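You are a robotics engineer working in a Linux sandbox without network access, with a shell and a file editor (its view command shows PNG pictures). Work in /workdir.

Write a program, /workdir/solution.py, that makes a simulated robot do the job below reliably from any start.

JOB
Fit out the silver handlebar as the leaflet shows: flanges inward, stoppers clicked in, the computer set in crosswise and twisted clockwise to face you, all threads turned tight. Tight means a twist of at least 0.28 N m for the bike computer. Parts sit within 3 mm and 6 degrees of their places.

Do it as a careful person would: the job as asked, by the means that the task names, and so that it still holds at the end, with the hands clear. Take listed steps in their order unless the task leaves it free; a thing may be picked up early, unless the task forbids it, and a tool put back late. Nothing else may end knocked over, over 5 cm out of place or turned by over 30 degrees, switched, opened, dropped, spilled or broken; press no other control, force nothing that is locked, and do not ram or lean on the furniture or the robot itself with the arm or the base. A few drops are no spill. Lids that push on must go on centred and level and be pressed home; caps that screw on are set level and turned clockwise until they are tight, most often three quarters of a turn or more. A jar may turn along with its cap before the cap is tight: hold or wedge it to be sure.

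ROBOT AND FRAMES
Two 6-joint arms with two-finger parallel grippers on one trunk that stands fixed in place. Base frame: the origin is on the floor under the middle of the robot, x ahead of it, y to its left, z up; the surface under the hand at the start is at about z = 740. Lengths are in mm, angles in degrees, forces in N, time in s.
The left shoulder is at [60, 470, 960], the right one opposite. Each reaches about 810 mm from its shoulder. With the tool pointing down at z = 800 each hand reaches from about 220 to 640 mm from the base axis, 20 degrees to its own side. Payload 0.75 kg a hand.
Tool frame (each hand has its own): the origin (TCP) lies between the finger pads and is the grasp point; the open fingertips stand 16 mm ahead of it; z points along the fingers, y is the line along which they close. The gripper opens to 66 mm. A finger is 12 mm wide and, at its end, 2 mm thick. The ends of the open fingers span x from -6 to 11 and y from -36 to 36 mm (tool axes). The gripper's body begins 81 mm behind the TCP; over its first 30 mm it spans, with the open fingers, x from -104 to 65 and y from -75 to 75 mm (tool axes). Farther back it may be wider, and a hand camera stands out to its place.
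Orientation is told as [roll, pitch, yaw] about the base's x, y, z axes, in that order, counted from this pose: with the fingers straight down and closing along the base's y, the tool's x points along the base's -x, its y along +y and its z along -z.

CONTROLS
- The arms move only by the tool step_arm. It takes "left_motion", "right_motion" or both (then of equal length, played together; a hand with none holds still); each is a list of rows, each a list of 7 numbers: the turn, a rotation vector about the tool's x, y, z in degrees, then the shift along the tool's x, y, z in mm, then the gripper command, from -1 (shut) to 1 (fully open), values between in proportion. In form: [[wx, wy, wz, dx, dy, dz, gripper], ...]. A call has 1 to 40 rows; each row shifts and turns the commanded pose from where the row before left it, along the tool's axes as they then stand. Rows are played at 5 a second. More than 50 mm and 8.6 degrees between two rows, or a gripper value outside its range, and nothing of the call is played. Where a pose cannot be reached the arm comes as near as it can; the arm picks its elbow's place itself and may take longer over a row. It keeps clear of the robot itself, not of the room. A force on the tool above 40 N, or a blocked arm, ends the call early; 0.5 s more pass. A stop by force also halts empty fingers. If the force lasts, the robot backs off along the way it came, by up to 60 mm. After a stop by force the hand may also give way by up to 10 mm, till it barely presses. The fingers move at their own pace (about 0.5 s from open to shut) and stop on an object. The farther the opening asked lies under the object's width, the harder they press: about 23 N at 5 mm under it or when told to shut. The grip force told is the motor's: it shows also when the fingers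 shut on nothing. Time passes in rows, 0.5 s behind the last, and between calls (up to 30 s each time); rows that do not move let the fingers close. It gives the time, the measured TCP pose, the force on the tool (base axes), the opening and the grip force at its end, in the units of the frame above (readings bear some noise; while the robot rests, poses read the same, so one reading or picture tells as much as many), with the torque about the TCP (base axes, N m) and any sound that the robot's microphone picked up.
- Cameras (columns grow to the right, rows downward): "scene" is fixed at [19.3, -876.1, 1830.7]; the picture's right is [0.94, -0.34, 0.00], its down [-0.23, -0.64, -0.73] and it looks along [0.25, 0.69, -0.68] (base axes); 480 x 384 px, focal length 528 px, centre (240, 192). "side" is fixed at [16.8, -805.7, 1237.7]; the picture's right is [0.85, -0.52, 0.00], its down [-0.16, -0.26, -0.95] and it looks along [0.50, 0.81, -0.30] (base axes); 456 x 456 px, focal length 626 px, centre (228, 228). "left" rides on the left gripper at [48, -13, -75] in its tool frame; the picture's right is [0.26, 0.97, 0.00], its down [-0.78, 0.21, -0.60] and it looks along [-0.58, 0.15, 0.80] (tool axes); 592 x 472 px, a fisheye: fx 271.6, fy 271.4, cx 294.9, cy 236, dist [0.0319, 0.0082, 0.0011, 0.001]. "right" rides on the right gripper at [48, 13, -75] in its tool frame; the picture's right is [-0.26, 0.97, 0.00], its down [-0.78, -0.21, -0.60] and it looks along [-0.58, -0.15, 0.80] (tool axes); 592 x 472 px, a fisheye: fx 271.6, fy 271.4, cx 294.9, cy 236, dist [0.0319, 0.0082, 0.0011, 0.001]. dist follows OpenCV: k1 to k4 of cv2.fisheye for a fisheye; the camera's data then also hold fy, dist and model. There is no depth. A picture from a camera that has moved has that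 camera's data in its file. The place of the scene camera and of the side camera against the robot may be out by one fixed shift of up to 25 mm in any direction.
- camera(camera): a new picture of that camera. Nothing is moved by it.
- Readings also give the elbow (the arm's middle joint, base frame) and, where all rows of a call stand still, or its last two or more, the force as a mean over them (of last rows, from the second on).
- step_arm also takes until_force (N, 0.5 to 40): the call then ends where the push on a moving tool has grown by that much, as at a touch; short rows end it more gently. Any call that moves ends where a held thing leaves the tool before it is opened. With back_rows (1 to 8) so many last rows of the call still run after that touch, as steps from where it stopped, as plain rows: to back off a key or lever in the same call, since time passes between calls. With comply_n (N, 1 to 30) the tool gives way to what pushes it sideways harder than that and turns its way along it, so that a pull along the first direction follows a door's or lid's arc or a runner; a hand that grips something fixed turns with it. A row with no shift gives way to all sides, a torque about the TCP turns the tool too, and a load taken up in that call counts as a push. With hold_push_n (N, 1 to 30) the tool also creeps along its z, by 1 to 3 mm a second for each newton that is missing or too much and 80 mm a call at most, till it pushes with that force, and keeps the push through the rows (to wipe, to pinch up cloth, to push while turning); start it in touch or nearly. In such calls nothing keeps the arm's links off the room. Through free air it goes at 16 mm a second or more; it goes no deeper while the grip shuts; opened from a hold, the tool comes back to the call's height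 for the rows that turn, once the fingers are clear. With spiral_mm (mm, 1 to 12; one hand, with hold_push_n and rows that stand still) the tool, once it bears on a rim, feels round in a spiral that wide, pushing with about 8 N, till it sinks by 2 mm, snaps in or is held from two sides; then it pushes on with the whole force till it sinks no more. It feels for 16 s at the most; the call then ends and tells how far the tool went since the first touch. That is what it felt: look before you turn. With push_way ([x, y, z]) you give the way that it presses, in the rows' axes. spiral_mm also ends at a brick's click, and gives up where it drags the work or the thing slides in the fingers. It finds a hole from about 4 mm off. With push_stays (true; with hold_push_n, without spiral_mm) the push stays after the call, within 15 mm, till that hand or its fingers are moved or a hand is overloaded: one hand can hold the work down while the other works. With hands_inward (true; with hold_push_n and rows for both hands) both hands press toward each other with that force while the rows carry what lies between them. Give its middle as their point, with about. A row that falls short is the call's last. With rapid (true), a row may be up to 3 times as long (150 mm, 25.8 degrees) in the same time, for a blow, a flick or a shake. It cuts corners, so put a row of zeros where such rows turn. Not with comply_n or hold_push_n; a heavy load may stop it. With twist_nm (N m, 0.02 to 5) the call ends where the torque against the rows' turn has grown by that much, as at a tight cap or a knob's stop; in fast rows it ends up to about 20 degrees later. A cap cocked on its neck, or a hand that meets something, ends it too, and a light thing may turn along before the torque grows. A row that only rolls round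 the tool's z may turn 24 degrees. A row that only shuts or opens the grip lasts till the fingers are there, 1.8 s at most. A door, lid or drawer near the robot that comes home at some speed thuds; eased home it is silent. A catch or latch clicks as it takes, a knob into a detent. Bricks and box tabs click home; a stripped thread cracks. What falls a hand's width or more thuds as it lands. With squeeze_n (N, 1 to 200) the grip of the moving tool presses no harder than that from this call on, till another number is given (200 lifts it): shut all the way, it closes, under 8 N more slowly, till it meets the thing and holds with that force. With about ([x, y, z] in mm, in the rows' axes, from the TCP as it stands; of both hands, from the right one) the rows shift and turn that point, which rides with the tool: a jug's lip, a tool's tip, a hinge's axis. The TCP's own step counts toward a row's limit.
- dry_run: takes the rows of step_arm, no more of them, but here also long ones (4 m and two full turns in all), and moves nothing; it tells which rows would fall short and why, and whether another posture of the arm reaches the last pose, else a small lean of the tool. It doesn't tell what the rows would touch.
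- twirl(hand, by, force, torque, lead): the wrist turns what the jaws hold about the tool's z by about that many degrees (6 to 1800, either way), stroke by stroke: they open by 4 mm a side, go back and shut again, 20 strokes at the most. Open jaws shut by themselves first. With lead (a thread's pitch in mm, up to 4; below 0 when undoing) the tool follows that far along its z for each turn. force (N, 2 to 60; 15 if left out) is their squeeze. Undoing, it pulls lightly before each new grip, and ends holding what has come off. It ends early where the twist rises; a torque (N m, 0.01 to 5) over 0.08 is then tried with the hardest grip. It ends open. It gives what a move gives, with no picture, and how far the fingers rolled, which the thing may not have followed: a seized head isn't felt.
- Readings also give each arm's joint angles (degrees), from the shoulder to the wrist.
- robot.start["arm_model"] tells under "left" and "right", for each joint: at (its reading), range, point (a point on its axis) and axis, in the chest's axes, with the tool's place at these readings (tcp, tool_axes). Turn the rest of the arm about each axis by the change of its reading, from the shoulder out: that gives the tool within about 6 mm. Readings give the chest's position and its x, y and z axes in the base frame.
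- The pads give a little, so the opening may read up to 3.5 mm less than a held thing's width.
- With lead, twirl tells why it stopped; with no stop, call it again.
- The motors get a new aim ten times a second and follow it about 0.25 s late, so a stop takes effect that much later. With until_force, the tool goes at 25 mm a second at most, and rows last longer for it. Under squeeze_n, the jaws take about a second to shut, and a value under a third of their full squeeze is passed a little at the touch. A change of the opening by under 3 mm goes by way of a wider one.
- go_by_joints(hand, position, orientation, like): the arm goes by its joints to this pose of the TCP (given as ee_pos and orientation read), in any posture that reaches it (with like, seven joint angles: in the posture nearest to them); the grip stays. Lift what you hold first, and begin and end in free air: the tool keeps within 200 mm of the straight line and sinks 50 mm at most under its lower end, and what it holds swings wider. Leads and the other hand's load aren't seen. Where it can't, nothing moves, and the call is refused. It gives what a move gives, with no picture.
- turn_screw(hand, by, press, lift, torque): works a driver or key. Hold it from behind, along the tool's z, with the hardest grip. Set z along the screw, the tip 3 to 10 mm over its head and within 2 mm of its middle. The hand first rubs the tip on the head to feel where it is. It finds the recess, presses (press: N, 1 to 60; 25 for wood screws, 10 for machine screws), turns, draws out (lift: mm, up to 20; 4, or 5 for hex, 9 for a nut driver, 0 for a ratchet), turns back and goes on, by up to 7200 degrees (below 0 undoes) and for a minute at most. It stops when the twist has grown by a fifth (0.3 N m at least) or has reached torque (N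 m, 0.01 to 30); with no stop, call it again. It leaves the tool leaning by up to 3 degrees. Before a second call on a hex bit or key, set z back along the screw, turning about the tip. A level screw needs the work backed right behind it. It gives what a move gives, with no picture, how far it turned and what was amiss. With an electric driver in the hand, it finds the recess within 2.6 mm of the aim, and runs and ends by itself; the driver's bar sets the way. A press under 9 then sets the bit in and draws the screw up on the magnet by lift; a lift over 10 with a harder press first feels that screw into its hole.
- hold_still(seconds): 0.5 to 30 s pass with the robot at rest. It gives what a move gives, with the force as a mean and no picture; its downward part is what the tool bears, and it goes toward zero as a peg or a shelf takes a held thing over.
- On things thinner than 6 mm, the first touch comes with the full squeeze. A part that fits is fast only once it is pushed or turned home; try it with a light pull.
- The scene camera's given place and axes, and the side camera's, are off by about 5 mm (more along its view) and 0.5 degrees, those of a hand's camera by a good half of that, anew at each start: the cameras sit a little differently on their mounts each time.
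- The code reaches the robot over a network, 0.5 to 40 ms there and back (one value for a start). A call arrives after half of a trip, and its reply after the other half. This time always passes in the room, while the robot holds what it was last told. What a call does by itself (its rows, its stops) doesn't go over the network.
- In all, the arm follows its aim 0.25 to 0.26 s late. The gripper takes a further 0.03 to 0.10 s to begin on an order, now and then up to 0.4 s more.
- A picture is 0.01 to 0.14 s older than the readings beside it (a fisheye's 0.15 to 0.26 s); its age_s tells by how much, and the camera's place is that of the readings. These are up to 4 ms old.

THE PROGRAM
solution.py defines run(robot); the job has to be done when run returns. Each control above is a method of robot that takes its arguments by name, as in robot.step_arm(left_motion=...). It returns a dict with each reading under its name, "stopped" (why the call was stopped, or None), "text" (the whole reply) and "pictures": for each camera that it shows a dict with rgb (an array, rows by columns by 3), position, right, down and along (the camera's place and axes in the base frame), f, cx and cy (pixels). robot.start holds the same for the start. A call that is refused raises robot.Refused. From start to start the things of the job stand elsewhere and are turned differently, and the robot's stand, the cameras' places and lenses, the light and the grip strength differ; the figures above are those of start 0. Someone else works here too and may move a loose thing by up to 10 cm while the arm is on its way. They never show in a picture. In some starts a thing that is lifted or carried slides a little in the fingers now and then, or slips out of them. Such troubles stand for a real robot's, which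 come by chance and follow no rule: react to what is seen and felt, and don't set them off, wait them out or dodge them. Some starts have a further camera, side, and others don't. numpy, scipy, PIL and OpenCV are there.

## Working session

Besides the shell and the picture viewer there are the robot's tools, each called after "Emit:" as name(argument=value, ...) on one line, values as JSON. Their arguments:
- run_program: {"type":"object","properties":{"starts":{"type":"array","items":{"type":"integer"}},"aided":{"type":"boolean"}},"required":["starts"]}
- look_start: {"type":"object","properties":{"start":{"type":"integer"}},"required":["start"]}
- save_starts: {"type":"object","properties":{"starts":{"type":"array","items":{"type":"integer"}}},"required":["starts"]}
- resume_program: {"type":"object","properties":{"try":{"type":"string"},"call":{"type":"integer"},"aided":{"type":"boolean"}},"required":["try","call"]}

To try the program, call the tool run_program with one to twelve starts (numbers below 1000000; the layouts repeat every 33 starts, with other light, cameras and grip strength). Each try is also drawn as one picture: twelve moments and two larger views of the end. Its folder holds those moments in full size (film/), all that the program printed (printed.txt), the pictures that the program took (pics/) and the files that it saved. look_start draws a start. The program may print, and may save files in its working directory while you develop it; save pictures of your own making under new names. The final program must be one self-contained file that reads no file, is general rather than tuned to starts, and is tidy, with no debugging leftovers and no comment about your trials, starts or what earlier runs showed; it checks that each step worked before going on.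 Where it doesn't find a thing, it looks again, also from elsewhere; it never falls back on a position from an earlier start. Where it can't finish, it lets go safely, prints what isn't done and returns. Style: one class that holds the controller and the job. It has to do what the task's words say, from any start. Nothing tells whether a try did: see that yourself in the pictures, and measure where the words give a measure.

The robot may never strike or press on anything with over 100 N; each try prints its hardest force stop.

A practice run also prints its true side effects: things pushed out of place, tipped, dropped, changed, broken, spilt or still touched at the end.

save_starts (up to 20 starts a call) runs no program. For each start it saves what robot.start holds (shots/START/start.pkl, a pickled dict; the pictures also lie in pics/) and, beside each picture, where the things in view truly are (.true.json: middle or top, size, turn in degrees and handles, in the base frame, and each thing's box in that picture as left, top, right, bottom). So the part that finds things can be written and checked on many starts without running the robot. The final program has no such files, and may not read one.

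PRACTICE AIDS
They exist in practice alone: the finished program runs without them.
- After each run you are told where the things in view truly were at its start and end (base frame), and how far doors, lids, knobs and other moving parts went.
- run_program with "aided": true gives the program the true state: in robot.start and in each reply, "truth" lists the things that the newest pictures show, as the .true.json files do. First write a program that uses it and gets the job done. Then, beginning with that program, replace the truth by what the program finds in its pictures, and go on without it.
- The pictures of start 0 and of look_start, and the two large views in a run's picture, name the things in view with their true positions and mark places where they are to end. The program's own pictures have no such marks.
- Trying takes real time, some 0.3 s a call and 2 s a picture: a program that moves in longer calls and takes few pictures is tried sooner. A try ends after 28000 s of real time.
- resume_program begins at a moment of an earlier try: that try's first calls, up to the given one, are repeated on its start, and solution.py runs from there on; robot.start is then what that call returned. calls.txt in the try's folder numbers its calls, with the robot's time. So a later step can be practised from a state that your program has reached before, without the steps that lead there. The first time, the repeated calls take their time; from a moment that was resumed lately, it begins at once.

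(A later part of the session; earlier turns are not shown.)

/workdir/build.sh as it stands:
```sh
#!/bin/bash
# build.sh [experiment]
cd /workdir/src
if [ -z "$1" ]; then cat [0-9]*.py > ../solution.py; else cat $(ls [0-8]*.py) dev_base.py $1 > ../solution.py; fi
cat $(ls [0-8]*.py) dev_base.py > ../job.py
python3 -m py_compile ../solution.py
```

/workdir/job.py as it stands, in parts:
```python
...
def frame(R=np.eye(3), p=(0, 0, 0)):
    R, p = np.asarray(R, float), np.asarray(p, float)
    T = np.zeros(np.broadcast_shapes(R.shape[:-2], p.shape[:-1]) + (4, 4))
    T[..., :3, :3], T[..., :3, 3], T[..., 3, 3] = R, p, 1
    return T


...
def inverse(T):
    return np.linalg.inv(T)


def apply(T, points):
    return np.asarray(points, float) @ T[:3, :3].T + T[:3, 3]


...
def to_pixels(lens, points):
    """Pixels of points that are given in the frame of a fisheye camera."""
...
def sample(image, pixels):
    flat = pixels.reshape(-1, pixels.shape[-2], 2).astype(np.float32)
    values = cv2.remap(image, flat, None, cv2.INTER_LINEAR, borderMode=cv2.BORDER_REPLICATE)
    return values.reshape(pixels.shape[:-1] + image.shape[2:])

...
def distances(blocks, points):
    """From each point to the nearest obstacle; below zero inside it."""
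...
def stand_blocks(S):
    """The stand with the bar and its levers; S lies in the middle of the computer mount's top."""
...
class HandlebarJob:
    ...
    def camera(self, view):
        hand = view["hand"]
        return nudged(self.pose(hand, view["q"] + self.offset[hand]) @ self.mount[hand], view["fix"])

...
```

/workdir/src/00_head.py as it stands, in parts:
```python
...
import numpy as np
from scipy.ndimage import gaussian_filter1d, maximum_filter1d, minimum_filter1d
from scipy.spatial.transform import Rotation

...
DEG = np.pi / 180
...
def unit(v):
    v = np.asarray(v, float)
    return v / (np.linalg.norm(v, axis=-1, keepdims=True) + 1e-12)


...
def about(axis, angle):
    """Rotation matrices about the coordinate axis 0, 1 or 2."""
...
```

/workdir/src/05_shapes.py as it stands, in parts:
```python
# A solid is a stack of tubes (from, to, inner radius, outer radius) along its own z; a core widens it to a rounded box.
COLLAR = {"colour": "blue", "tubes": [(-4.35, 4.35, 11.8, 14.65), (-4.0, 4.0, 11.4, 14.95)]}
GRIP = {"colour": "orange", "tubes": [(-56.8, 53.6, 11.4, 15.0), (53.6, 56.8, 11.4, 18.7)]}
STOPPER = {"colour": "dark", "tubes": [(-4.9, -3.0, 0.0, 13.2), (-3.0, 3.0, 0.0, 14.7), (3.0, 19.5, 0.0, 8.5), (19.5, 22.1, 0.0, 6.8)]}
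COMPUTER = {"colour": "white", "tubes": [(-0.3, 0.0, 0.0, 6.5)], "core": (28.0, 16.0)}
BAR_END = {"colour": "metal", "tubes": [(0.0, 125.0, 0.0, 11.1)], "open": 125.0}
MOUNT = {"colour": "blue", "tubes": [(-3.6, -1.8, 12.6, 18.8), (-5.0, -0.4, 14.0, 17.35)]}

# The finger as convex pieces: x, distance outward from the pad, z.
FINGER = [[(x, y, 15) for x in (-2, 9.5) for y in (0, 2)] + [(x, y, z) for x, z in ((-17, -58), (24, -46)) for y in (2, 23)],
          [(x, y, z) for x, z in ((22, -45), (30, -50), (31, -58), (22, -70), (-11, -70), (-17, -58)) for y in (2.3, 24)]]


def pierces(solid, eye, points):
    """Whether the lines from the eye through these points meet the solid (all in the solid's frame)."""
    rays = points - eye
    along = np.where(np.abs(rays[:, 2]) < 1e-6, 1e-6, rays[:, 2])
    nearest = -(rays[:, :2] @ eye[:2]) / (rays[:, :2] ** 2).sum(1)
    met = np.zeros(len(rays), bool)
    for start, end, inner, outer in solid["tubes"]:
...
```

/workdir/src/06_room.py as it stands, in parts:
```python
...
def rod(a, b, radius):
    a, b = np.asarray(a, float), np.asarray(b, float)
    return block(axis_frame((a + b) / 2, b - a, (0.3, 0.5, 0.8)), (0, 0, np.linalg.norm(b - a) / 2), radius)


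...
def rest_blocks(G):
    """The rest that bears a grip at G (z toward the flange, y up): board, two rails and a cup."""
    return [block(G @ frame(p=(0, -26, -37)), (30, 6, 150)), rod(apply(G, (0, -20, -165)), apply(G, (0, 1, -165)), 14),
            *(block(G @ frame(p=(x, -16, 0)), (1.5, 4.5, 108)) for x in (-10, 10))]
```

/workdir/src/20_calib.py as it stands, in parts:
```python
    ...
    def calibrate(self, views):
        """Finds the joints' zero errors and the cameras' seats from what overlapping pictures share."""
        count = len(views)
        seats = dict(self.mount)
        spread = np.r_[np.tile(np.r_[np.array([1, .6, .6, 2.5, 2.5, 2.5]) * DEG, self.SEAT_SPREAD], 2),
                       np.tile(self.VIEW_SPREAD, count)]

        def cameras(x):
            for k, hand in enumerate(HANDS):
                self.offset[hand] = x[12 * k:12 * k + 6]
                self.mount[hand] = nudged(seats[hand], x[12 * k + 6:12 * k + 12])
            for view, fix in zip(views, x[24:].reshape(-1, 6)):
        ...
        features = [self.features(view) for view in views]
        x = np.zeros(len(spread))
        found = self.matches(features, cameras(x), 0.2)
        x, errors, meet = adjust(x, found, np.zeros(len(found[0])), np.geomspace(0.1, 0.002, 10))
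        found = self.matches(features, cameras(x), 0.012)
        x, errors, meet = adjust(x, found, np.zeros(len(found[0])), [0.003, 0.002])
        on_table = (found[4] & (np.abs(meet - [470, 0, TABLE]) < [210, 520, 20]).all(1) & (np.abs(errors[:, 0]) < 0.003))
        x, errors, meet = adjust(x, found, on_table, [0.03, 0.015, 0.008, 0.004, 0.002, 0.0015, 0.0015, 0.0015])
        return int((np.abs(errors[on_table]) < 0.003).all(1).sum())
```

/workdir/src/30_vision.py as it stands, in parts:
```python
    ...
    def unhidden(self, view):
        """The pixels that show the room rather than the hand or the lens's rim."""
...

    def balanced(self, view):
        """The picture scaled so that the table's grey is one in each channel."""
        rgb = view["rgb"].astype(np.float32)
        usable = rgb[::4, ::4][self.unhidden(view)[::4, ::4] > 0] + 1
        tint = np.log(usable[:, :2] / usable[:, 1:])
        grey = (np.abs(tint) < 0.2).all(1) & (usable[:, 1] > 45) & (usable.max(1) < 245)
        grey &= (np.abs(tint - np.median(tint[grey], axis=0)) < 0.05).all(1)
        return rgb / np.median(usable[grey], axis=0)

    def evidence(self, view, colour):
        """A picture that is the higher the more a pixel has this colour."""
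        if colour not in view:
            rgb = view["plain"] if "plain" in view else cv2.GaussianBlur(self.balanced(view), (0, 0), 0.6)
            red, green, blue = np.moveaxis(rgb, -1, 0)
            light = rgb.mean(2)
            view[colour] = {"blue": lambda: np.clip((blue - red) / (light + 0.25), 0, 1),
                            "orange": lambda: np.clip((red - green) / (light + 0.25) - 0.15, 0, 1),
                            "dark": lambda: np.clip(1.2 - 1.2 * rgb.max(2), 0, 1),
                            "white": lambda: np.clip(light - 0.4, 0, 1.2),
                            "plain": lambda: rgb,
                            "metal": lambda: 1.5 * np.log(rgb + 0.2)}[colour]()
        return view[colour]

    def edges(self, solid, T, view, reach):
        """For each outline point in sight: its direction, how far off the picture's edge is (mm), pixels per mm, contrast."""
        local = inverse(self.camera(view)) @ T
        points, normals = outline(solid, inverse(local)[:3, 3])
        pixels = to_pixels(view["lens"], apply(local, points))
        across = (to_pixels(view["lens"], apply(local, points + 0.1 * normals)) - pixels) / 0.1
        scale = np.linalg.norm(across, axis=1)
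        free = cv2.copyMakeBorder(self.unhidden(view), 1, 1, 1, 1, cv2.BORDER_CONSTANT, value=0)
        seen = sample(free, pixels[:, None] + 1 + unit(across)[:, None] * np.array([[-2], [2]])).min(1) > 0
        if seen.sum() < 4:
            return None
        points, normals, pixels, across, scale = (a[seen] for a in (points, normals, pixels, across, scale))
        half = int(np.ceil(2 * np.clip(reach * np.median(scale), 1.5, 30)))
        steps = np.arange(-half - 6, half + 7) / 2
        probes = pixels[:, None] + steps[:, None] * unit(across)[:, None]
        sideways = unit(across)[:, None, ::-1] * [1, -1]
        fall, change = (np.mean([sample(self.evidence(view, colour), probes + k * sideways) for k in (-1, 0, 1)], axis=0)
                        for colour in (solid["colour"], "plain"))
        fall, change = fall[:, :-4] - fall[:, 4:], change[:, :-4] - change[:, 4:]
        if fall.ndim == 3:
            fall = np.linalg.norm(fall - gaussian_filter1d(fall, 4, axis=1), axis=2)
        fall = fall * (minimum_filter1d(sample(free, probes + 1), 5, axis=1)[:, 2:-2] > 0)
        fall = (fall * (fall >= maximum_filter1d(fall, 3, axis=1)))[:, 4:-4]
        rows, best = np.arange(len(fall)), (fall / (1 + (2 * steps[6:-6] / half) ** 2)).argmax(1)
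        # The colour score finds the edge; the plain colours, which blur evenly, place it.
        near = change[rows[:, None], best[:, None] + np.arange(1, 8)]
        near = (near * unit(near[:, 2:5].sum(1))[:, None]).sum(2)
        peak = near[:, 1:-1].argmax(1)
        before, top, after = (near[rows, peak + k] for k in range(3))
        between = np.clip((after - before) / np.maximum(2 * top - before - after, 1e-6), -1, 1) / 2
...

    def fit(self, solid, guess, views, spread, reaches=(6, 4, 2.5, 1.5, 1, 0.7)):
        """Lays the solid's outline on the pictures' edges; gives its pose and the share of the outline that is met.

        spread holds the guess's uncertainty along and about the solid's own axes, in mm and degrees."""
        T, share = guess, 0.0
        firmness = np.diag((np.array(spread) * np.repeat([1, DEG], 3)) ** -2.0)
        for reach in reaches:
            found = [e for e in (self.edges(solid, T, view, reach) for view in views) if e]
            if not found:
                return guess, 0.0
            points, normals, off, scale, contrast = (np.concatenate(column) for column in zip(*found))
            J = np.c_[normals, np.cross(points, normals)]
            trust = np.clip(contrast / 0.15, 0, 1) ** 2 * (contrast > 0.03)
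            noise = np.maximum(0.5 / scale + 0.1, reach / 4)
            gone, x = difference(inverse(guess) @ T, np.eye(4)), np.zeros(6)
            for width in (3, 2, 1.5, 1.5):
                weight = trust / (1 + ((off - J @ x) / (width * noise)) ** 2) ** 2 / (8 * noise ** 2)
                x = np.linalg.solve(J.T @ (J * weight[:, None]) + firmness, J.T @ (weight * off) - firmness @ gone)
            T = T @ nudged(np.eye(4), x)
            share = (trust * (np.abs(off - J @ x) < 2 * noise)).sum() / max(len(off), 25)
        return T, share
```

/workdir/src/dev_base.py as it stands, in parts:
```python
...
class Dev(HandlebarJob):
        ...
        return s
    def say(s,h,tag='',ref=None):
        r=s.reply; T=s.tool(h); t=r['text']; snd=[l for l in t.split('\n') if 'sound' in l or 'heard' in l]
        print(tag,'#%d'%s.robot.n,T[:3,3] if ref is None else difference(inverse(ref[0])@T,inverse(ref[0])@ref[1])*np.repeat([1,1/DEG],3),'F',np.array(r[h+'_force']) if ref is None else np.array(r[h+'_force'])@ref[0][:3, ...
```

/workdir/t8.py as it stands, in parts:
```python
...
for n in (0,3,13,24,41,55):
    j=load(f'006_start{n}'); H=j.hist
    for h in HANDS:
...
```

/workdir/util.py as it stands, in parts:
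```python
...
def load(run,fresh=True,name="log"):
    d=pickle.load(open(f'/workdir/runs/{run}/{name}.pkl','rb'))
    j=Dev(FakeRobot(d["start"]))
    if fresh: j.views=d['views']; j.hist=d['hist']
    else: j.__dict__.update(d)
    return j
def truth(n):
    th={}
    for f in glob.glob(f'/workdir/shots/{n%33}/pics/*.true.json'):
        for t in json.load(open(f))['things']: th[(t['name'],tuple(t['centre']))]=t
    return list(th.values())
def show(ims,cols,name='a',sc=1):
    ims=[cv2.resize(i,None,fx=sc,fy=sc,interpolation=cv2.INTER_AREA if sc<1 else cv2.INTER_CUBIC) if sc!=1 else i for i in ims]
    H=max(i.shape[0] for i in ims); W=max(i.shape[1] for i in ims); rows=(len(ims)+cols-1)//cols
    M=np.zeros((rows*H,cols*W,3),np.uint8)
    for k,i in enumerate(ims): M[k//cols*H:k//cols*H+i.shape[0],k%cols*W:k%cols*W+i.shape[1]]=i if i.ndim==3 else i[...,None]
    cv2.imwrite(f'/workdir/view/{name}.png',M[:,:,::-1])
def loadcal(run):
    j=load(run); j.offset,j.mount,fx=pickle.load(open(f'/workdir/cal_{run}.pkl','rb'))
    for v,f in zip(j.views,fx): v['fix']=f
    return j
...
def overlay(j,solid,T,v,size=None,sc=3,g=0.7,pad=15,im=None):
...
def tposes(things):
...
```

View /workdir/view/a.png

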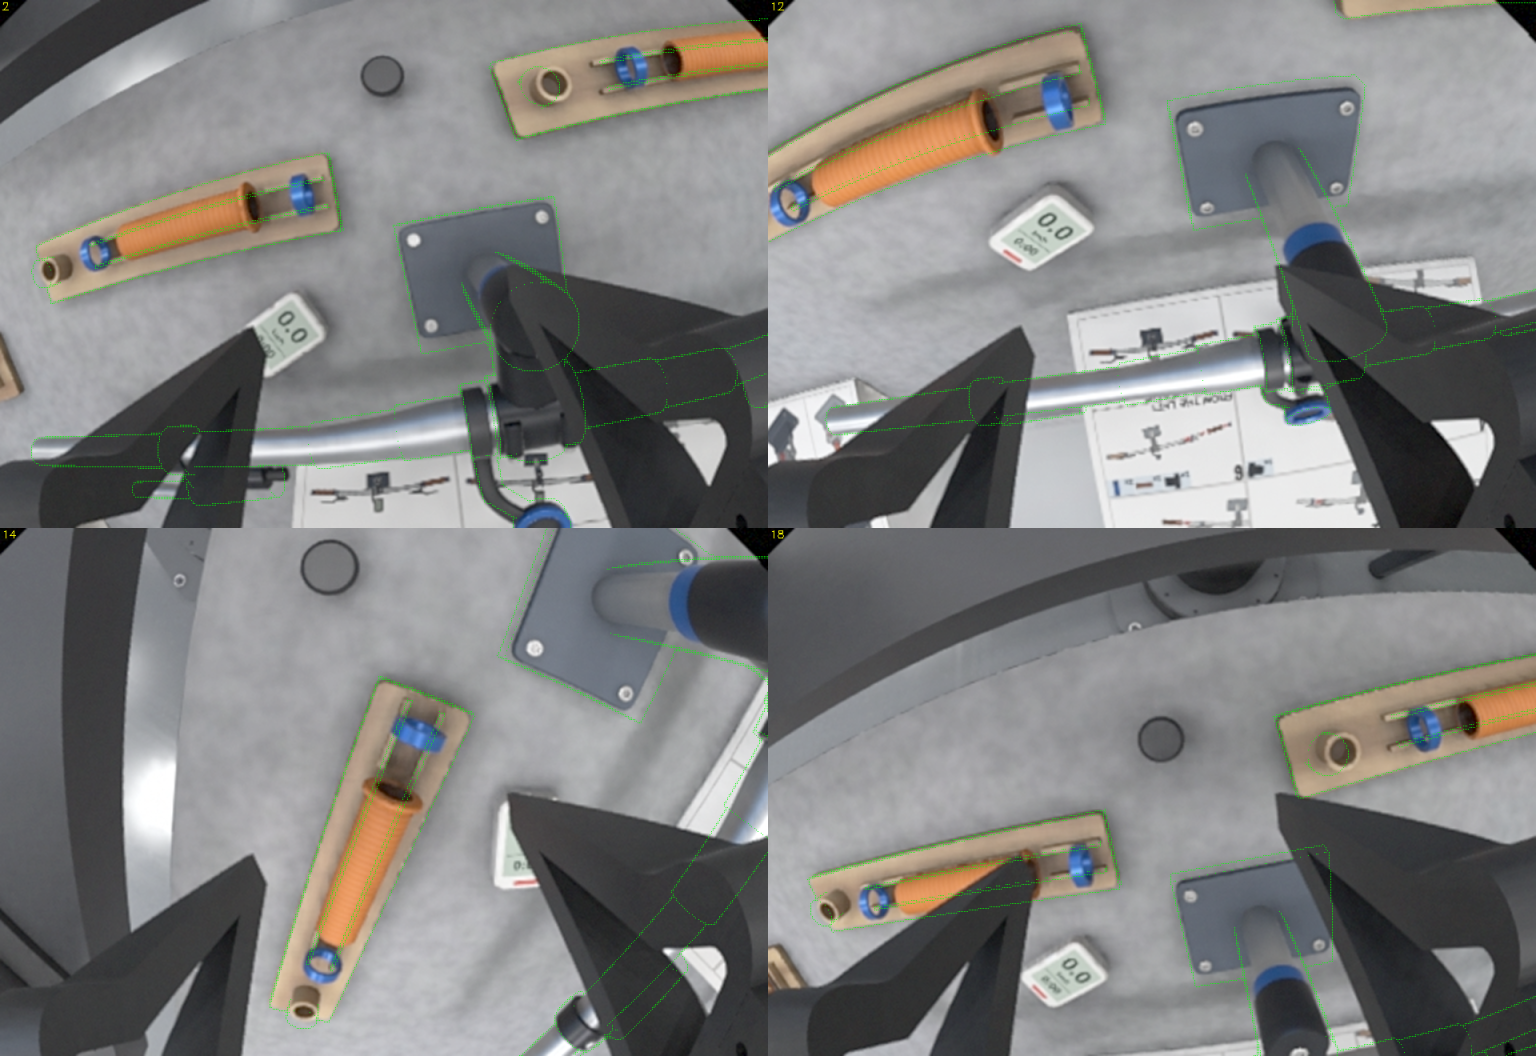

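```bash
cd /workdir; python3 - <<'E'
s=open('src/06_room.py').read()
s=s.replace("rod(apply(G, (0, -20, -165)), apply(G, (0, 1, -165)), 14)","rod(apply(G, (0, -20, -171)), apply(G, (0, 1, -171)), 14)").replace("frame(p=(x, -16, 0)), (1.5, 4.5, 108)","frame(p=(x, -16, -9)), (1.5, 4.5, 118)")
open('src/06_room.py','w').write(s)
s=open('src/20_calib.py').read()
s=s.replace('''        """Finds the joints' zero errors and the cameras' seats from what overlapping pictures share."""''','''        """Finds the joints' zero errors and the cameras' seats from what overlapping pictures share.

        Gives the number of matches that agree with the table's height, and the matched points in the room."""''')
s=s.replace("        return int((np.abs(errors[on_table]) < 0.003).all(1).sum())","        return int((np.abs(errors[on_table]) < 0.003).all(1).sum()), meet[np.abs(errors[:, 0]) < 0.003]")
open('src/20_calib.py','w').write(s)
s=open('src/30_vision.py').read()
s=s.replace('''                            "plain": lambda''','''                            "display": lambda: np.clip(6 * green - 3 * (red + blue), 0, 1) * (light > 0.8),
                            "plain": lambda''')
open('src/30_vision.py','w').write(s)
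E
./build.sh e5.py; cat > t9.py <<'E'
from util import *
from scipy.ndimage import gaussian_filter, maximum_filter
out=[]
for n in (0,3,13,24,41,55):
    j=loadcal(f'006_start{n}'); t0=time.time()
    xs,ys,zs=np.arange(195,640,3.),np.arange(-650,650,3.),np.arange(748,782,8.)
    P=np.stack(np.meshgrid(zs,xs,ys,indexing='ij'),-1)[...,[1,2,0]].astype(np.float32)
    tot=np.zeros(P.shape[:3]+(4,)); W=np.zeros(P.shape[:3])+1e-3
    for v in j.views:
        L=apply(inverse(j.camera(v)),P).astype(np.float32); px=to_pixels(v['lens'],L)
        free=cv2.copyMakeBorder(j.unhidden(v),1,1,1,1,cv2.BORDER_CONSTANT,value=0)
        w=sample(free,px+1)*(200/np.linalg.norm(L,axis=-1))**3
        tot+=w[...,None]*sample(np.dstack([j.evidence(v,c) for c in ('blue','orange','dark','display')]),px); W+=w
    E=tot/W[...,None]; print(time.time()-t0)
    row=[]
    for k,(s1,s2) in enumerate(((5,14),(14,40),(7,16),(12,30))):
        D=(gaussian_filter(E[...,k],(0,s1/3,s1/3))-gaussian_filter(E[...,k],(0,s2/3,s2/3))).max(0)
        pk=np.argwhere((D==maximum_filter(D,11))&(D>.03)); pk=pk[np.argsort(-D[tuple(pk.T)])][:7]
        print(n,k,[(int(xs[a]),int(ys[b]),round(D[a,b],2)) for a,b in pk].__repr__().replace('np.float64',''))
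        row.append((np.clip(D*3,0,1)*255).astype(np.uint8))
    out+=row
    print([(nm[:4],*T[:2,3].astype(int).tolist()) for nm,S,T in tposes(truth(n))])
show(out,4,sc=.9)
E
python3 t9.py
```

```text
8.954213380813599
0 0 [(432, 262, (0.4)), (366, 439, (0.4)), (498, -11, (0.38)), (474, -200, (0.36)), (561, 67, (0.13)), (579, 31, (0.11)), (486, -614, (0.05))]
0 1 [(489, -134, (0.27)), (390, 376, (0.27)), (408, 325, (0.27)), (495, -89, (0.27)), (501, -518, (0.03))]
0 2 [(378, -89, (0.32)), (414, 505, (0.31)), (495, -461, (0.3)), (495, -515, (0.26)), (450, 202, (0.24)), (471, -263, (0.24)), (582, -623, (0.21))]
0 3 [(405, 76, (0.33)), (225, 619, (0.06)), (249, 625, (0.05)), (252, 571, (0.05)), (309, 649, (0.04)), (465, -527, (0.03))]
[('coll', 373, 439), ('coll', 435, 262), ('grip', 404, 350), ('coll', 510, -16), ('coll', 484, -202), ('grip', 497, -110), ('stop', 419, 508), ('stop', 383, -91), ('comp', 405, 74)]
4.061120510101318
3 0 [(399, -197, (0.45)), (411, 292, (0.43)), (411, 484, (0.36)), (357, -14, (0.32)), (501, 79, (0.19)), (453, -608, (0.05)), (438, 124, (0.05))]
3 1 [(387, -131, (0.27)), (372, -74, (0.27)), (414, 421, (0.26)), (414, 361, (0.25)), (564, -650, (0.07)), (465, -509, (0.04)), (447, -449, (0.04))]
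3 2 [(366, -242, (0.36)), (312, 391, (0.32)), (639, -548, (0.27)), (462, -455, (0.27)), (462, -509, (0.27)), (414, 232, (0.26)), (417, -257, (0.24))]
3 3 [(321, 121, (0.33)), (195, 649, (0.06)), (264, 649, (0.05)), (234, 649, (0.05)), (453, -650, (0.04)), (429, -518, (0.04)), (408, -650, (0.04))]
[('coll', 425, 474), ('coll', 422, 286), ('grip', 423, 380), ('coll', 361, -21), ('coll', 399, -205), ('grip', 380, -113), ('stop', 318, 387), ('stop', 362, -248), ('comp', 325, 115)]
3.8993313312530518
13 0 [(342, -233, (0.43)), (267, 202, (0.43)), (330, -419, (0.38)), (297, 16, (0.32)), (441, 541, (0.14)), (438, 616, (0.13)), (366, 580, (0.13))]
13 1 [(294, 583, (0.29)), (336, -353, (0.27)), (276, 133, (0.26)), (339, -299, (0.26)), (285, 79, (0.26)), (393, -650, (0.08))]
13 2 [(441, 616, (0.31)), (426, 298, (0.31)), (378, 649, (0.3)), (297, 559, (0.29)), (195, 145, (0.27)), (582, -233, (0.27)), (327, -482, (0.27))]
13 3 [(447, -287, (0.32)), (330, 613, (0.12)), (321, 544, (0.11)), (387, 547, (0.11)), (411, 649, (0.11)), (264, 616, (0.1)), (273, 649, (0.1))]
[('coll', 271, 202), ('coll', 295, 15), ('grip', 283, 108), ('coll', 345, -232), ('coll', 334, -419), ('grip', 340, -326), ('stop', 428, 297), ('stop', 275, -159), ('comp', 446, -284)]
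3.859050750732422
24 0 [(405, 292, (0.46)), (444, 112, (0.43)), (318, -227, (0.43)), (330, -416, (0.39)), (375, 580, (0.14)), (444, 544, (0.13)), (396, 649, (0.13))]
24 1 [(306, 574, (0.32)), (420, 226, (0.25)), (327, -347, (0.25)), (324, -293, (0.25)), (432, 175, (0.25)), (390, -650, (0.06))]
24 2 [(285, 16, (0.32)), (393, 649, (0.31)), (450, 601, (0.3)), (306, 547, (0.28)), (444, -221, (0.27)), (333, -476, (0.27)), (195, 130, (0.27))]
24 3 [(324, -134, (0.33)), (339, 610, (0.15)), (330, 541, (0.13)), (276, 613, (0.12)), (396, 541, (0.11)), (282, 649, (0.11)), (366, -650, (0.11))]
[('coll', 400, 299), ('coll', 444, 116), ('grip', 422, 207), ('coll', 320, -224), ('coll', 332, -412), ('grip', 326, -319), ('stop', 281, 14), ('stop', 445, -217), ('comp', 322, -132)]
3.9643523693084717
41 0 [(393, 139, (0.45)), (468, -386, (0.44)), (393, 328, (0.4)), (477, -200, (0.37)), (447, 649, (0.11)), (510, 604, (0.1)), (543, -14, (0.1))]
41 1 [(357, 649, (0.3)), (477, -320, (0.27)), (480, -272, (0.27)), (393, 262, (0.26)), (393, 208, (0.26)), (477, -650, (0.06)), (459, -608, (0.05))]
41 2 [(492, 142, (0.33)), (492, 649, (0.31)), (348, -455, (0.31)), (462, -620, (0.3)), (354, 613, (0.28)), (501, 598, (0.28)), (432, 622, (0.25))]
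41 3 [(330, -107, (0.34)), (381, 598, (0.13)), (321, 604, (0.12)), (321, 649, (0.1)), (384, 649, (0.1)), (441, 598, (0.09)), (432, 649, (0.07))]
[('coll', 389, 329), ('coll', 384, 141), ('grip', 387, 234), ('coll', 477, -201), ('coll', 464, -389), ('grip', 470, -295), ('stop', 485, 142), ('stop', 338, -459), ('comp', 322, -109)]
3.958822727203369
55 0 [(435, -206, (0.42)), (462, -392, (0.42)), (441, 280, (0.39)), (528, 115, (0.33)), (591, -83, (0.11)), (543, 547, (0.09)), (477, 595, (0.09))]
55 1 [(402, 577, (0.31)), (456, -326, (0.27)), (477, 220, (0.27)), (501, 172, (0.27)), (444, -269, (0.27)), (489, -650, (0.06)), (465, -467, (0.04))]
55 2 [(405, -530, (0.36)), (351, 112, (0.3)), (486, 649, (0.26)), (543, 610, (0.26)), (474, 586, (0.26)), (471, -452, (0.25)), (465, 622, (0.24))]
55 3 [(435, -59, (0.35)), (273, 649, (0.1)), (369, 604, (0.08)), (369, 550, (0.06)), (423, 544, (0.06)), (432, 619, (0.06)), (426, 649, (0.06))]
[('coll', 441, 285), ('coll', 526, 117), ('grip', 484, 201), ('coll', 437, -203), ('coll', 461, -389), ('grip', 449, -296), ('stop', 348, 110), ('stop', 403, -531), ('comp', 432, -57)]
```

View /workdir/view/a.png

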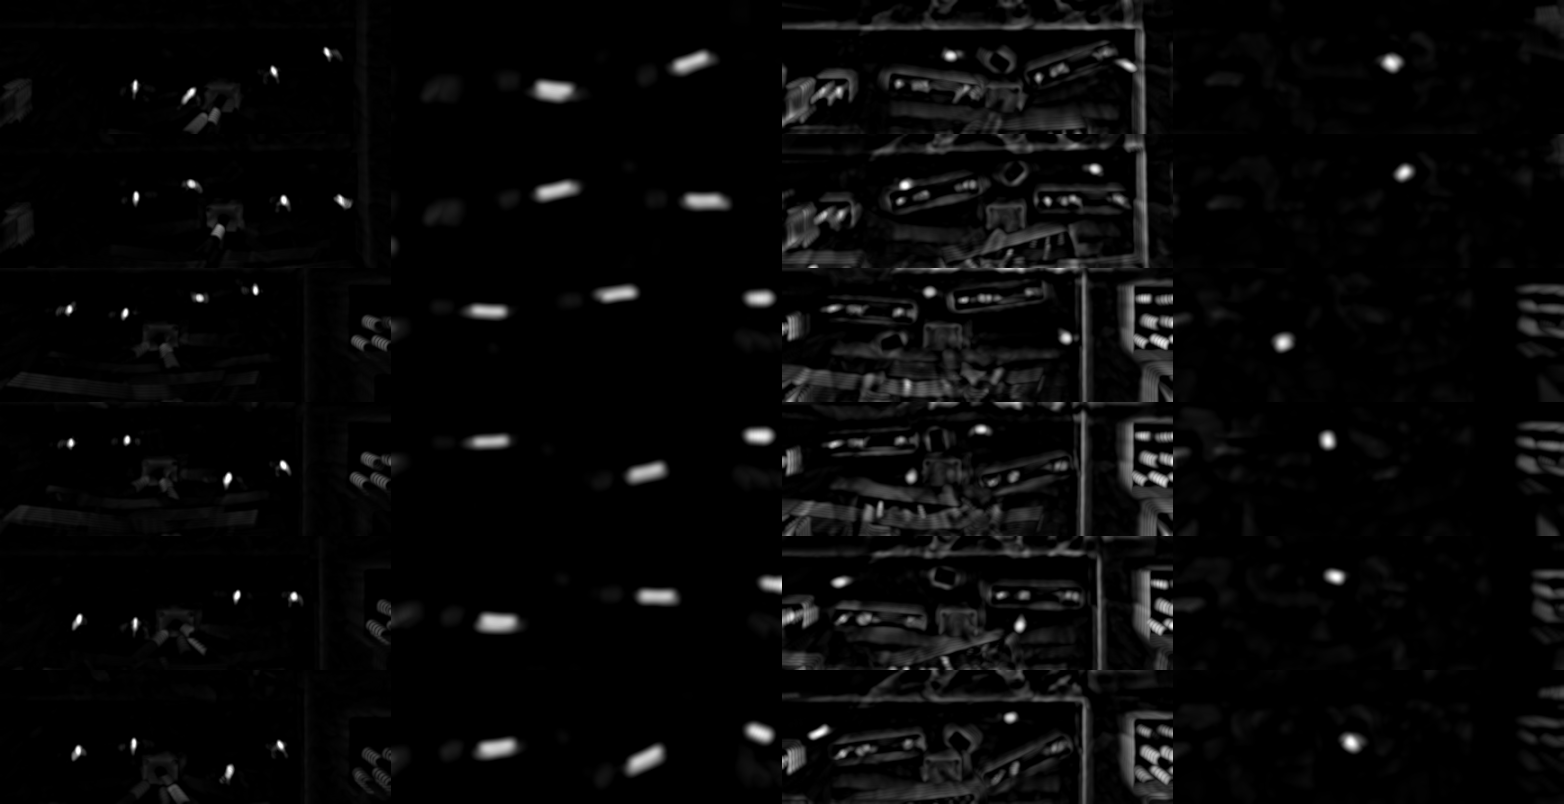

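```bash
cd /workdir; python3 - <<'E'
import re
s=open('src/00_head.py').read()
s=s.replace("from scipy.ndimage import gaussian_filter1d, maximum_filter1d, minimum_filter1d\n","from scipy.ndimage import gaussian_filter, gaussian_filter1d, label, maximum_filter, maximum_filter1d, minimum_filter1d\nfrom scipy.sparse.csgraph import dijkstra\n")
open('src/00_head.py','w').write(s)
s=open('src/05_shapes.py').read()
a=s.index('# A solid'); b=s.index('# The finger as')
s='''# A solid is a stack of tubes (from, to, inner radius, outer radius) along its own z; a core widens it to a rounded box.
# It shows from afar as a patch (colour, radius), and lies in postures (tilt of z from upright, turn from the patch's long axis).
COLLAR = {"name": "collar", "colour": "blue", "patch": ("blue", 5),
          "tubes": [(-4.35, 4.35, 11.8, 14.65), (-4.0, 4.0, 11.4, 14.95)],
          "postures": [(90, 90), (180, 0)] + [(90, yaw) for yaw in (60, 120, 30, 150, 0)]}
GRIP = {"name": "grip", "colour": "orange", "patch": ("orange", 16),
        "tubes": [(-56.8, 53.6, 11.4, 15.0), (53.6, 56.8, 11.4, 18.7)],
        "postures": [(90, 0), (90, 180)]}
STOPPER = {"name": "stopper", "colour": "dark", "patch": ("dark", 7),
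           "tubes": [(-4.9, -3.0, 0.0, 13.2), (-3.0, 3.0, 0.0, 14.7), (3.0, 19.5, 0.0, 8.5), (19.5, 22.1, 0.0, 6.8)],
           "postures": [(180, 0), (0, 0)] + [(112, yaw) for yaw in range(0, 360, 40)]}
COMPUTER = {"name": "computer", "colour": "white", "patch": ("display", 12),
            "tubes": [(-0.3, 0.0, 0.0, 6.5)], "core": (28.0, 16.0),
            "postures": [(0, yaw) for yaw in (0, 25, -25, 60, -60, 90)]}
MOUNT = {"name": "mount", "colour": "blue", "patch": ("blue", 12),
         "tubes": [(-3.6, -1.8, 12.6, 18.8), (-5.0, -0.4, 14.0, 17.35)], "postures": [(0, 0)]}
BAR_END = {"name": "bar", "colour": "metal", "tubes": [(0.0, 125.0, 0.0, 11.1)], "open": 125.0}

'''+s[b:]
open('src/05_shapes.py','w').write(s)
s=open('src/30_vision.py').read()
s=s.replace("def fit(self, solid, guess, views, spread, reaches=(6, 4, 2.5, 1.5, 1, 0.7)):","def fit(self, solid, guess, views, spread, axes=np.eye(4), reaches=(6, 4, 2.5, 1.5, 1, 0.7)):")
s=s.replace("along and about the solid's own axes, in mm and degrees.","along and about the axes of that frame, in mm and degrees.")
s=s.replace("        firmness = np.diag((np.array(spread) * np.repeat([1, DEG], 3)) ** -2.0)\n","        own = np.kron(np.eye(2), axes[:3, :3].T @ guess[:3, :3])\n        firmness = own.T @ np.diag((np.array(spread) * np.repeat([1, DEG], 3)) ** -2.0) @ own\n")
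open('src/30_vision.py','w').write(s)
E
cat > src/35_find.py <<'E'

    # ------------------------------------------------------------------ finding things

    def patches(self, solid, views, low, high):
        """Middle and long axis of each place in this box where the pictures agree on the solid's colour, best first."""
        colour, radius = solid["patch"]
        xs, ys, zs = (np.arange(a, b, step) for a, b, step in zip(low, high, (3, 3, 8)))
        points = np.stack(np.meshgrid(zs, xs, ys, indexing="ij"), -1)[..., [1, 2, 0]]
        total, weights = np.zeros(points.shape[:3]), np.full(points.shape[:3], 0.02)
        for view in views:
            local = apply(inverse(self.camera(view)), points).astype(np.float32)
            pixels = to_pixels(view["lens"], local)
            weight = self.in_sight(view, pixels) * (200 / np.linalg.norm(local, axis=-1)) ** 3
            total += weight * sample(self.evidence(view, colour), pixels)
            weights += weight
        mean = total / weights
        score = gaussian_filter(mean, (0, radius / 3, radius / 3)) - gaussian_filter(mean, (0, radius, radius))
        tops = np.argwhere((score == maximum_filter(score, (9, int(radius * 2.5), int(radius * 2.5)))) & (score > 0.1))
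        found = []
        for k, i, j in tops[np.argsort(-score[tuple(tops.T)])]:
            near = np.linalg.norm(points[k] - points[k, i, j], axis=-1) < max(4 * radius, 7 * radius - 21)
            pieces = label(near & (gaussian_filter(mean[k], 1) > 0.6 * gaussian_filter(mean[k], radius / 3)[i, j]))[0]
            inside = points[k][(pieces == pieces[i, j]) & near]
            long = np.linalg.eigh(np.cov(inside[:, :2].T))[1][:, 1]
            found.append((inside.mean(0) if radius > 10 else points[k, i, j], np.arctan2(long[1], long[0])))
        return found

    def best_views(self, point, views, count=4):
        """The views that show this point largest, with nothing of the hand or the stand before it."""
        scores = []
        for view in views:
            camera = self.camera(view)
            local = apply(inverse(camera), point + 12 * np.vstack([np.eye(3), -np.eye(3)]))
            seen = self.in_sight(view, to_pixels(view["lens"], local)[None]).mean()
            way = camera[:3, 3] - point
            hidden = distances(self.stand_blocks, point + unit(way) * np.arange(45, np.linalg.norm(way), 8)[:, None]).min() < 4
            scores.append(seen ** 2 * (0.3 if hidden else 1) / np.linalg.norm(way))
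        return [views[k] for k in np.argsort(scores)[::-1][:count] if scores[k] > 0.4 * max(scores)]

    def find(self, solid, views, low, high, count=1):
        """Poses of up to that many such things in this box."""
        found = []
        for middle, long in self.patches(solid, views, low, high)[:count + 6]:
            if any(np.linalg.norm(middle - T[:3, 3]) < 20 for T, _ in found):
                continue
            near = self.best_views(middle, views)
            best, share = None, 0.0
            for tilt, yaw in solid["postures"]:
                guess = frame(about(2, long + yaw * DEG) @ about(1, tilt * DEG), middle)
                T, met = self.fit(solid, guess, near, (6, 6, 6, 2, 2, 20), reaches=(8, 6, 4, 2.5, 1.5, 1, 0.7))
                if met > share:
                    best, share = T, met
                if share > 0.85 and solid is not GRIP:
                    break
            self.note(solid, middle, best, share)
            if share > 0.5:
                found.append((self.right_way_round(solid, best, near), share))
            if sum(share > 0.75 for _, share in found) == count:
                break
        return [T for T, _ in sorted(found, key=lambda entry: -entry[1])[:count]]

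    def right_way_round(self, solid, T, views):
        """The computer's outline looks alike from both ends; its red mark lies below the display."""
        if solid is not COMPUTER:
            return T
        marks = apply(T, [(end * x, y, 0) for end in (1, -1) for x in (27, 29, 31) for y in (-5, 0, 5)])
        red = sum(sample(self.evidence(view, "orange"), to_pixels(view["lens"], apply(inverse(self.camera(view)), marks))[None])
                  for view in views).reshape(2, -1).sum(1)
        return T if red[1] > red[0] else T @ frame(about(2, np.pi))
E
python3 - <<'E'
s=open('/workdir/src/30_vision.py').read()
s=s.replace('''    def balanced(self''','''    def in_sight(self, view, pixels):
        return sample(cv2.copyMakeBorder(self.unhidden(view), 1, 1, 1, 1, cv2.BORDER_CONSTANT, value=0), pixels + 1)

    def balanced(self''')
s=s.replace('''        free = cv2.copyMakeBorder(self.unhidden(view), 1, 1, 1, 1, cv2.BORDER_CONSTANT, value=0)
        seen = sample(free, pixels[:, None] + 1 + unit(across)[:, None] * np.array([[-2], [2]])).min(1) > 0''','''        seen = self.in_sight(view, pixels[:, None] + unit(across)[:, None] * np.array([[-2], [2]])).min(1) > 0''')
s=s.replace("sample(free, probes + 1)","self.in_sight(view, probes)")
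open('/workdir/src/30_vision.py','w').write(s)
s=open('/workdir/src/dev_base.py').read()
s=s.replace("    def say(s","    def note(s,solid,middle,T,share): s.__dict__.setdefault('notes',[]).append((solid['name'],middle,T,share))\n    def say(s")
open('/workdir/src/dev_base.py','w').write(s)
E
./build.sh e5.py; cat > t9.py <<'E'
from util import *
M=pickle.load(open('mounts.pkl','rb'))
for n in (0,3,13,24,41,55):
    j=loadcal(f'006_start{n}'); t0=time.time(); j.stand_blocks=[rod((0,0,0),(0,0,1),1)]
    m=j.find(MOUNT,j.views,(470,-250,862),(780,250,900)); print(n,M[n%33],[T[:3,3] for T in m],[round(x[3],2) for x in j.notes],time.time()-t0)
    S=frame(p=m[0][:3,3]); j.stand_blocks=stand_blocks(S); tp=tposes(truth(n))
    for so,c in ((COLLAR,4),(GRIP,2),(STOPPER,2),(COMPUTER,1)):
        j.notes=[]; t0=time.time(); F=j.find(so,j.views,(195,S[1,3]-500,748),(640,S[1,3]+500,782),c)
        out=[]
        for T in F:
            U=min((U for nm,s,U in tp if s is so),key=lambda U:np.linalg.norm(U[:3,3]-T[:3,3])); k=0 if so is COMPUTER else 2
            out.append('%s %d°'%(np.round(T[:3,3]-U[:3,3]).astype(int),np.degrees(np.arccos(np.clip(T[:3,k]@U[:3,k],-1,1)))))
        print('  ',so['name'],*out,'|',*['%.2f'%x[3] for x in j.notes],'t %.1f'%(time.time()-t0))
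E
python3 t9.py
```

```text
0 (670, 85) [array([663.76,  84.89, 881.87])] [np.float32(0.83)] 1.9134490489959717
   collar [-5  0  0] 0° [-5  0  1] 1° [-4 -1  0] 179° [-3  1 -1] 178° | 0.91 0.92 0.97 0.88 t 2.3
   grip [-4  0  1] 4° [-4  2  0] 3° | 0.90 0.90 t 2.3
   stopper [-4  1 -1] 0° [-6 -1 -2] 66° | 0.98 0.71 0.38 0.36 0.41 0.20 0.29 0.30 t 10.3
   computer [-5  0 -1] 1° | 1.00 t 1.8
3 (620, 85) [array([616.13,  96.89, 881.22])] [np.float32(0.89)] 1.100498914718628
   collar [-11   9   0] 2° [-7  9  0] 178° [-1  7  0] 4° [3 8 0] 0° | 0.90 0.79 0.95 0.84 t 2.6
   grip [-8  9  1] 5° [1 7 1] 178° | 0.93 0.95 t 1.8
   stopper [-9  6  0] 0° [-3  6 -6] 68° | 0.90 0.99 t 2.9
   computer [-4  6 -2] 0° | 1.00 t 1.5
13 (570, -115) [array([ 566.91, -116.52,  879.4 ])] [np.float32(0.89)] 1.0766499042510986
   collar [-2 -1 -1] 1° [-2 -1  0] 179° [-2 -1  1] 178° [-2 -2  1] 1° | 0.88 0.85 0.86 0.85 t 1.8
   grip [-3  0  1] 4° [-2 -1  2] 4° | 0.92 0.92 t 1.7
   stopper [-2 -1  0] 0° [-2 -2  0] 0° | 0.98 0.99 t 2.2
   computer [-3 -1 -3] 0° | 1.00 t 1.5
24 (570, -115) [array([ 569.37, -119.36,  880.66])] [np.float32(0.9)] 1.0758352279663086
   collar [ 5 -5  0] 1° [ 3 -5  0] 178° [-2 -2  0] 178° [ 0 -3  0] 0° | 0.91 0.79 0.88 0.83 t 2.5
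   grip [ 4 -5  0] 3° [-1 -2  1] 3° | 0.96 0.92 t 1.8
   stopper [ 0 -4 -1] 0° [ 3 -4 -5] 179° | 0.74 1.00 0.28 0.48 0.39 0.28 0.28 0.25 t 10.5
   computer [ 1 -3 -2] 0° | 0.99 t 1.4
41 (620, -65) [array([625.84, -63.45, 881.96])] [np.float32(0.91)] 1.0534279346466064
   collar [7 0 1] 1° [8 1 1] 179° [8 1 1] 1° [ 7 -1  0] 178° | 0.79 0.90 0.92 0.80 t 2.5
   grip [7 0 1] 4° [9 0 0] 5° | 0.89 0.96 t 1.7
   stopper [7 0 0] 0° [9 0 0] 0° | 1.00 0.99 t 2.1
   computer [ 7  1 -3] 0° | 0.99 t 1.4
55 (670, -115) [array([ 671.85, -116.49,  880.43])] [np.float32(0.82)] 1.0591981410980225
   collar [ 3 -1  1] 1° [ 3 -1  0] 179° [ 2 -2  0] 0° [ 2 -1  0] 1° | 0.85 0.86 0.95 0.89 t 1.5
   grip [ 3 -2  1] 4° [ 3 -2  0] 4° | 0.94 0.86 t 1.6
   stopper [ 3 -1  0] 0° [ 2 -1 -1] 0° | 0.98 1.00 t 2.1
   computer [ 2 -1 -2] 0° | 1.00 t 1.4
```

```bash
cd /workdir; cat > t9.py <<'E'
from util import *
M=pickle.load(open('mounts.pkl','rb')); ims=[]
for n in (0,24):
    j=loadcal(f'006_start{n}'); j.stand_blocks=stand_blocks(frame(p=[*M[n],880])); j.notes=[]
    F=j.find(STOPPER,j.views,(195,M[n][1]-500,748),(640,M[n][1]+500,782),2)
    for nm,mid,T,sh in j.notes[:2]:
        print(mid,T[:3,3],T[:3,2],sh)
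        if sh<.8:
            V=j.best_views(mid,j.views); ims+=[overlay(j,STOPPER,T,v,size=250) for v in V]
            for z in (mid[2],762):
              for re in ((8,6,4,2.5,1.5,1,.7),(5,4,2.5,1.5,1,.7)):
                U,s=j.fit(STOPPER,frame(about(1,np.pi),[*mid[:2],z]),V,(6,6,6,2,2,20),reaches=re); print(U[:3,3],U[:3,2],s)
            ims+=[overlay(j,STOPPER,frame(about(1,np.pi),mid),v,size=250) for v in V]
show(ims,4)
E
python3 t9.py
```

```text
[378 -88 748] [378.56 -90.1  761.3 ] [ 0.01 -0.   -1.  ] 0.9805224
[414 506 748] [413.26 506.51 760.45] [ 0.43  0.81 -0.4 ] 0.7186651
[414.08 508.22 762.41] [ 0.    0.01 -1.  ] 0.9414239
[414.43 510.17 745.74] [-0. -0. -1.] 0.24742596
[414.06 508.2  762.48] [ 0.    0.01 -1.  ] 0.94961524
[414.06 508.2  762.49] [ 0.    0.01 -1.  ] 0.9467415
[285  15 748] [283.75   9.74 756.86] [0.01 0.01 1.  ] 0.7413544
[284.94  17.32 751.03] [-0. -0. -1.] 0.56712085
[284.92  17.3  751.03] [-0. -0. -1.] 0.5645735
[283.74  10.85 762.08] [ 0.02 -0.01 -1.  ] 0.98070544
[283.74  10.85 762.08] [ 0.02 -0.01 -1.  ] 0.9806938
[ 447 -222  748] [ 444.97 -220.6   761.22] [ 0.01 -0.   -1.  ] 0.9940114
```

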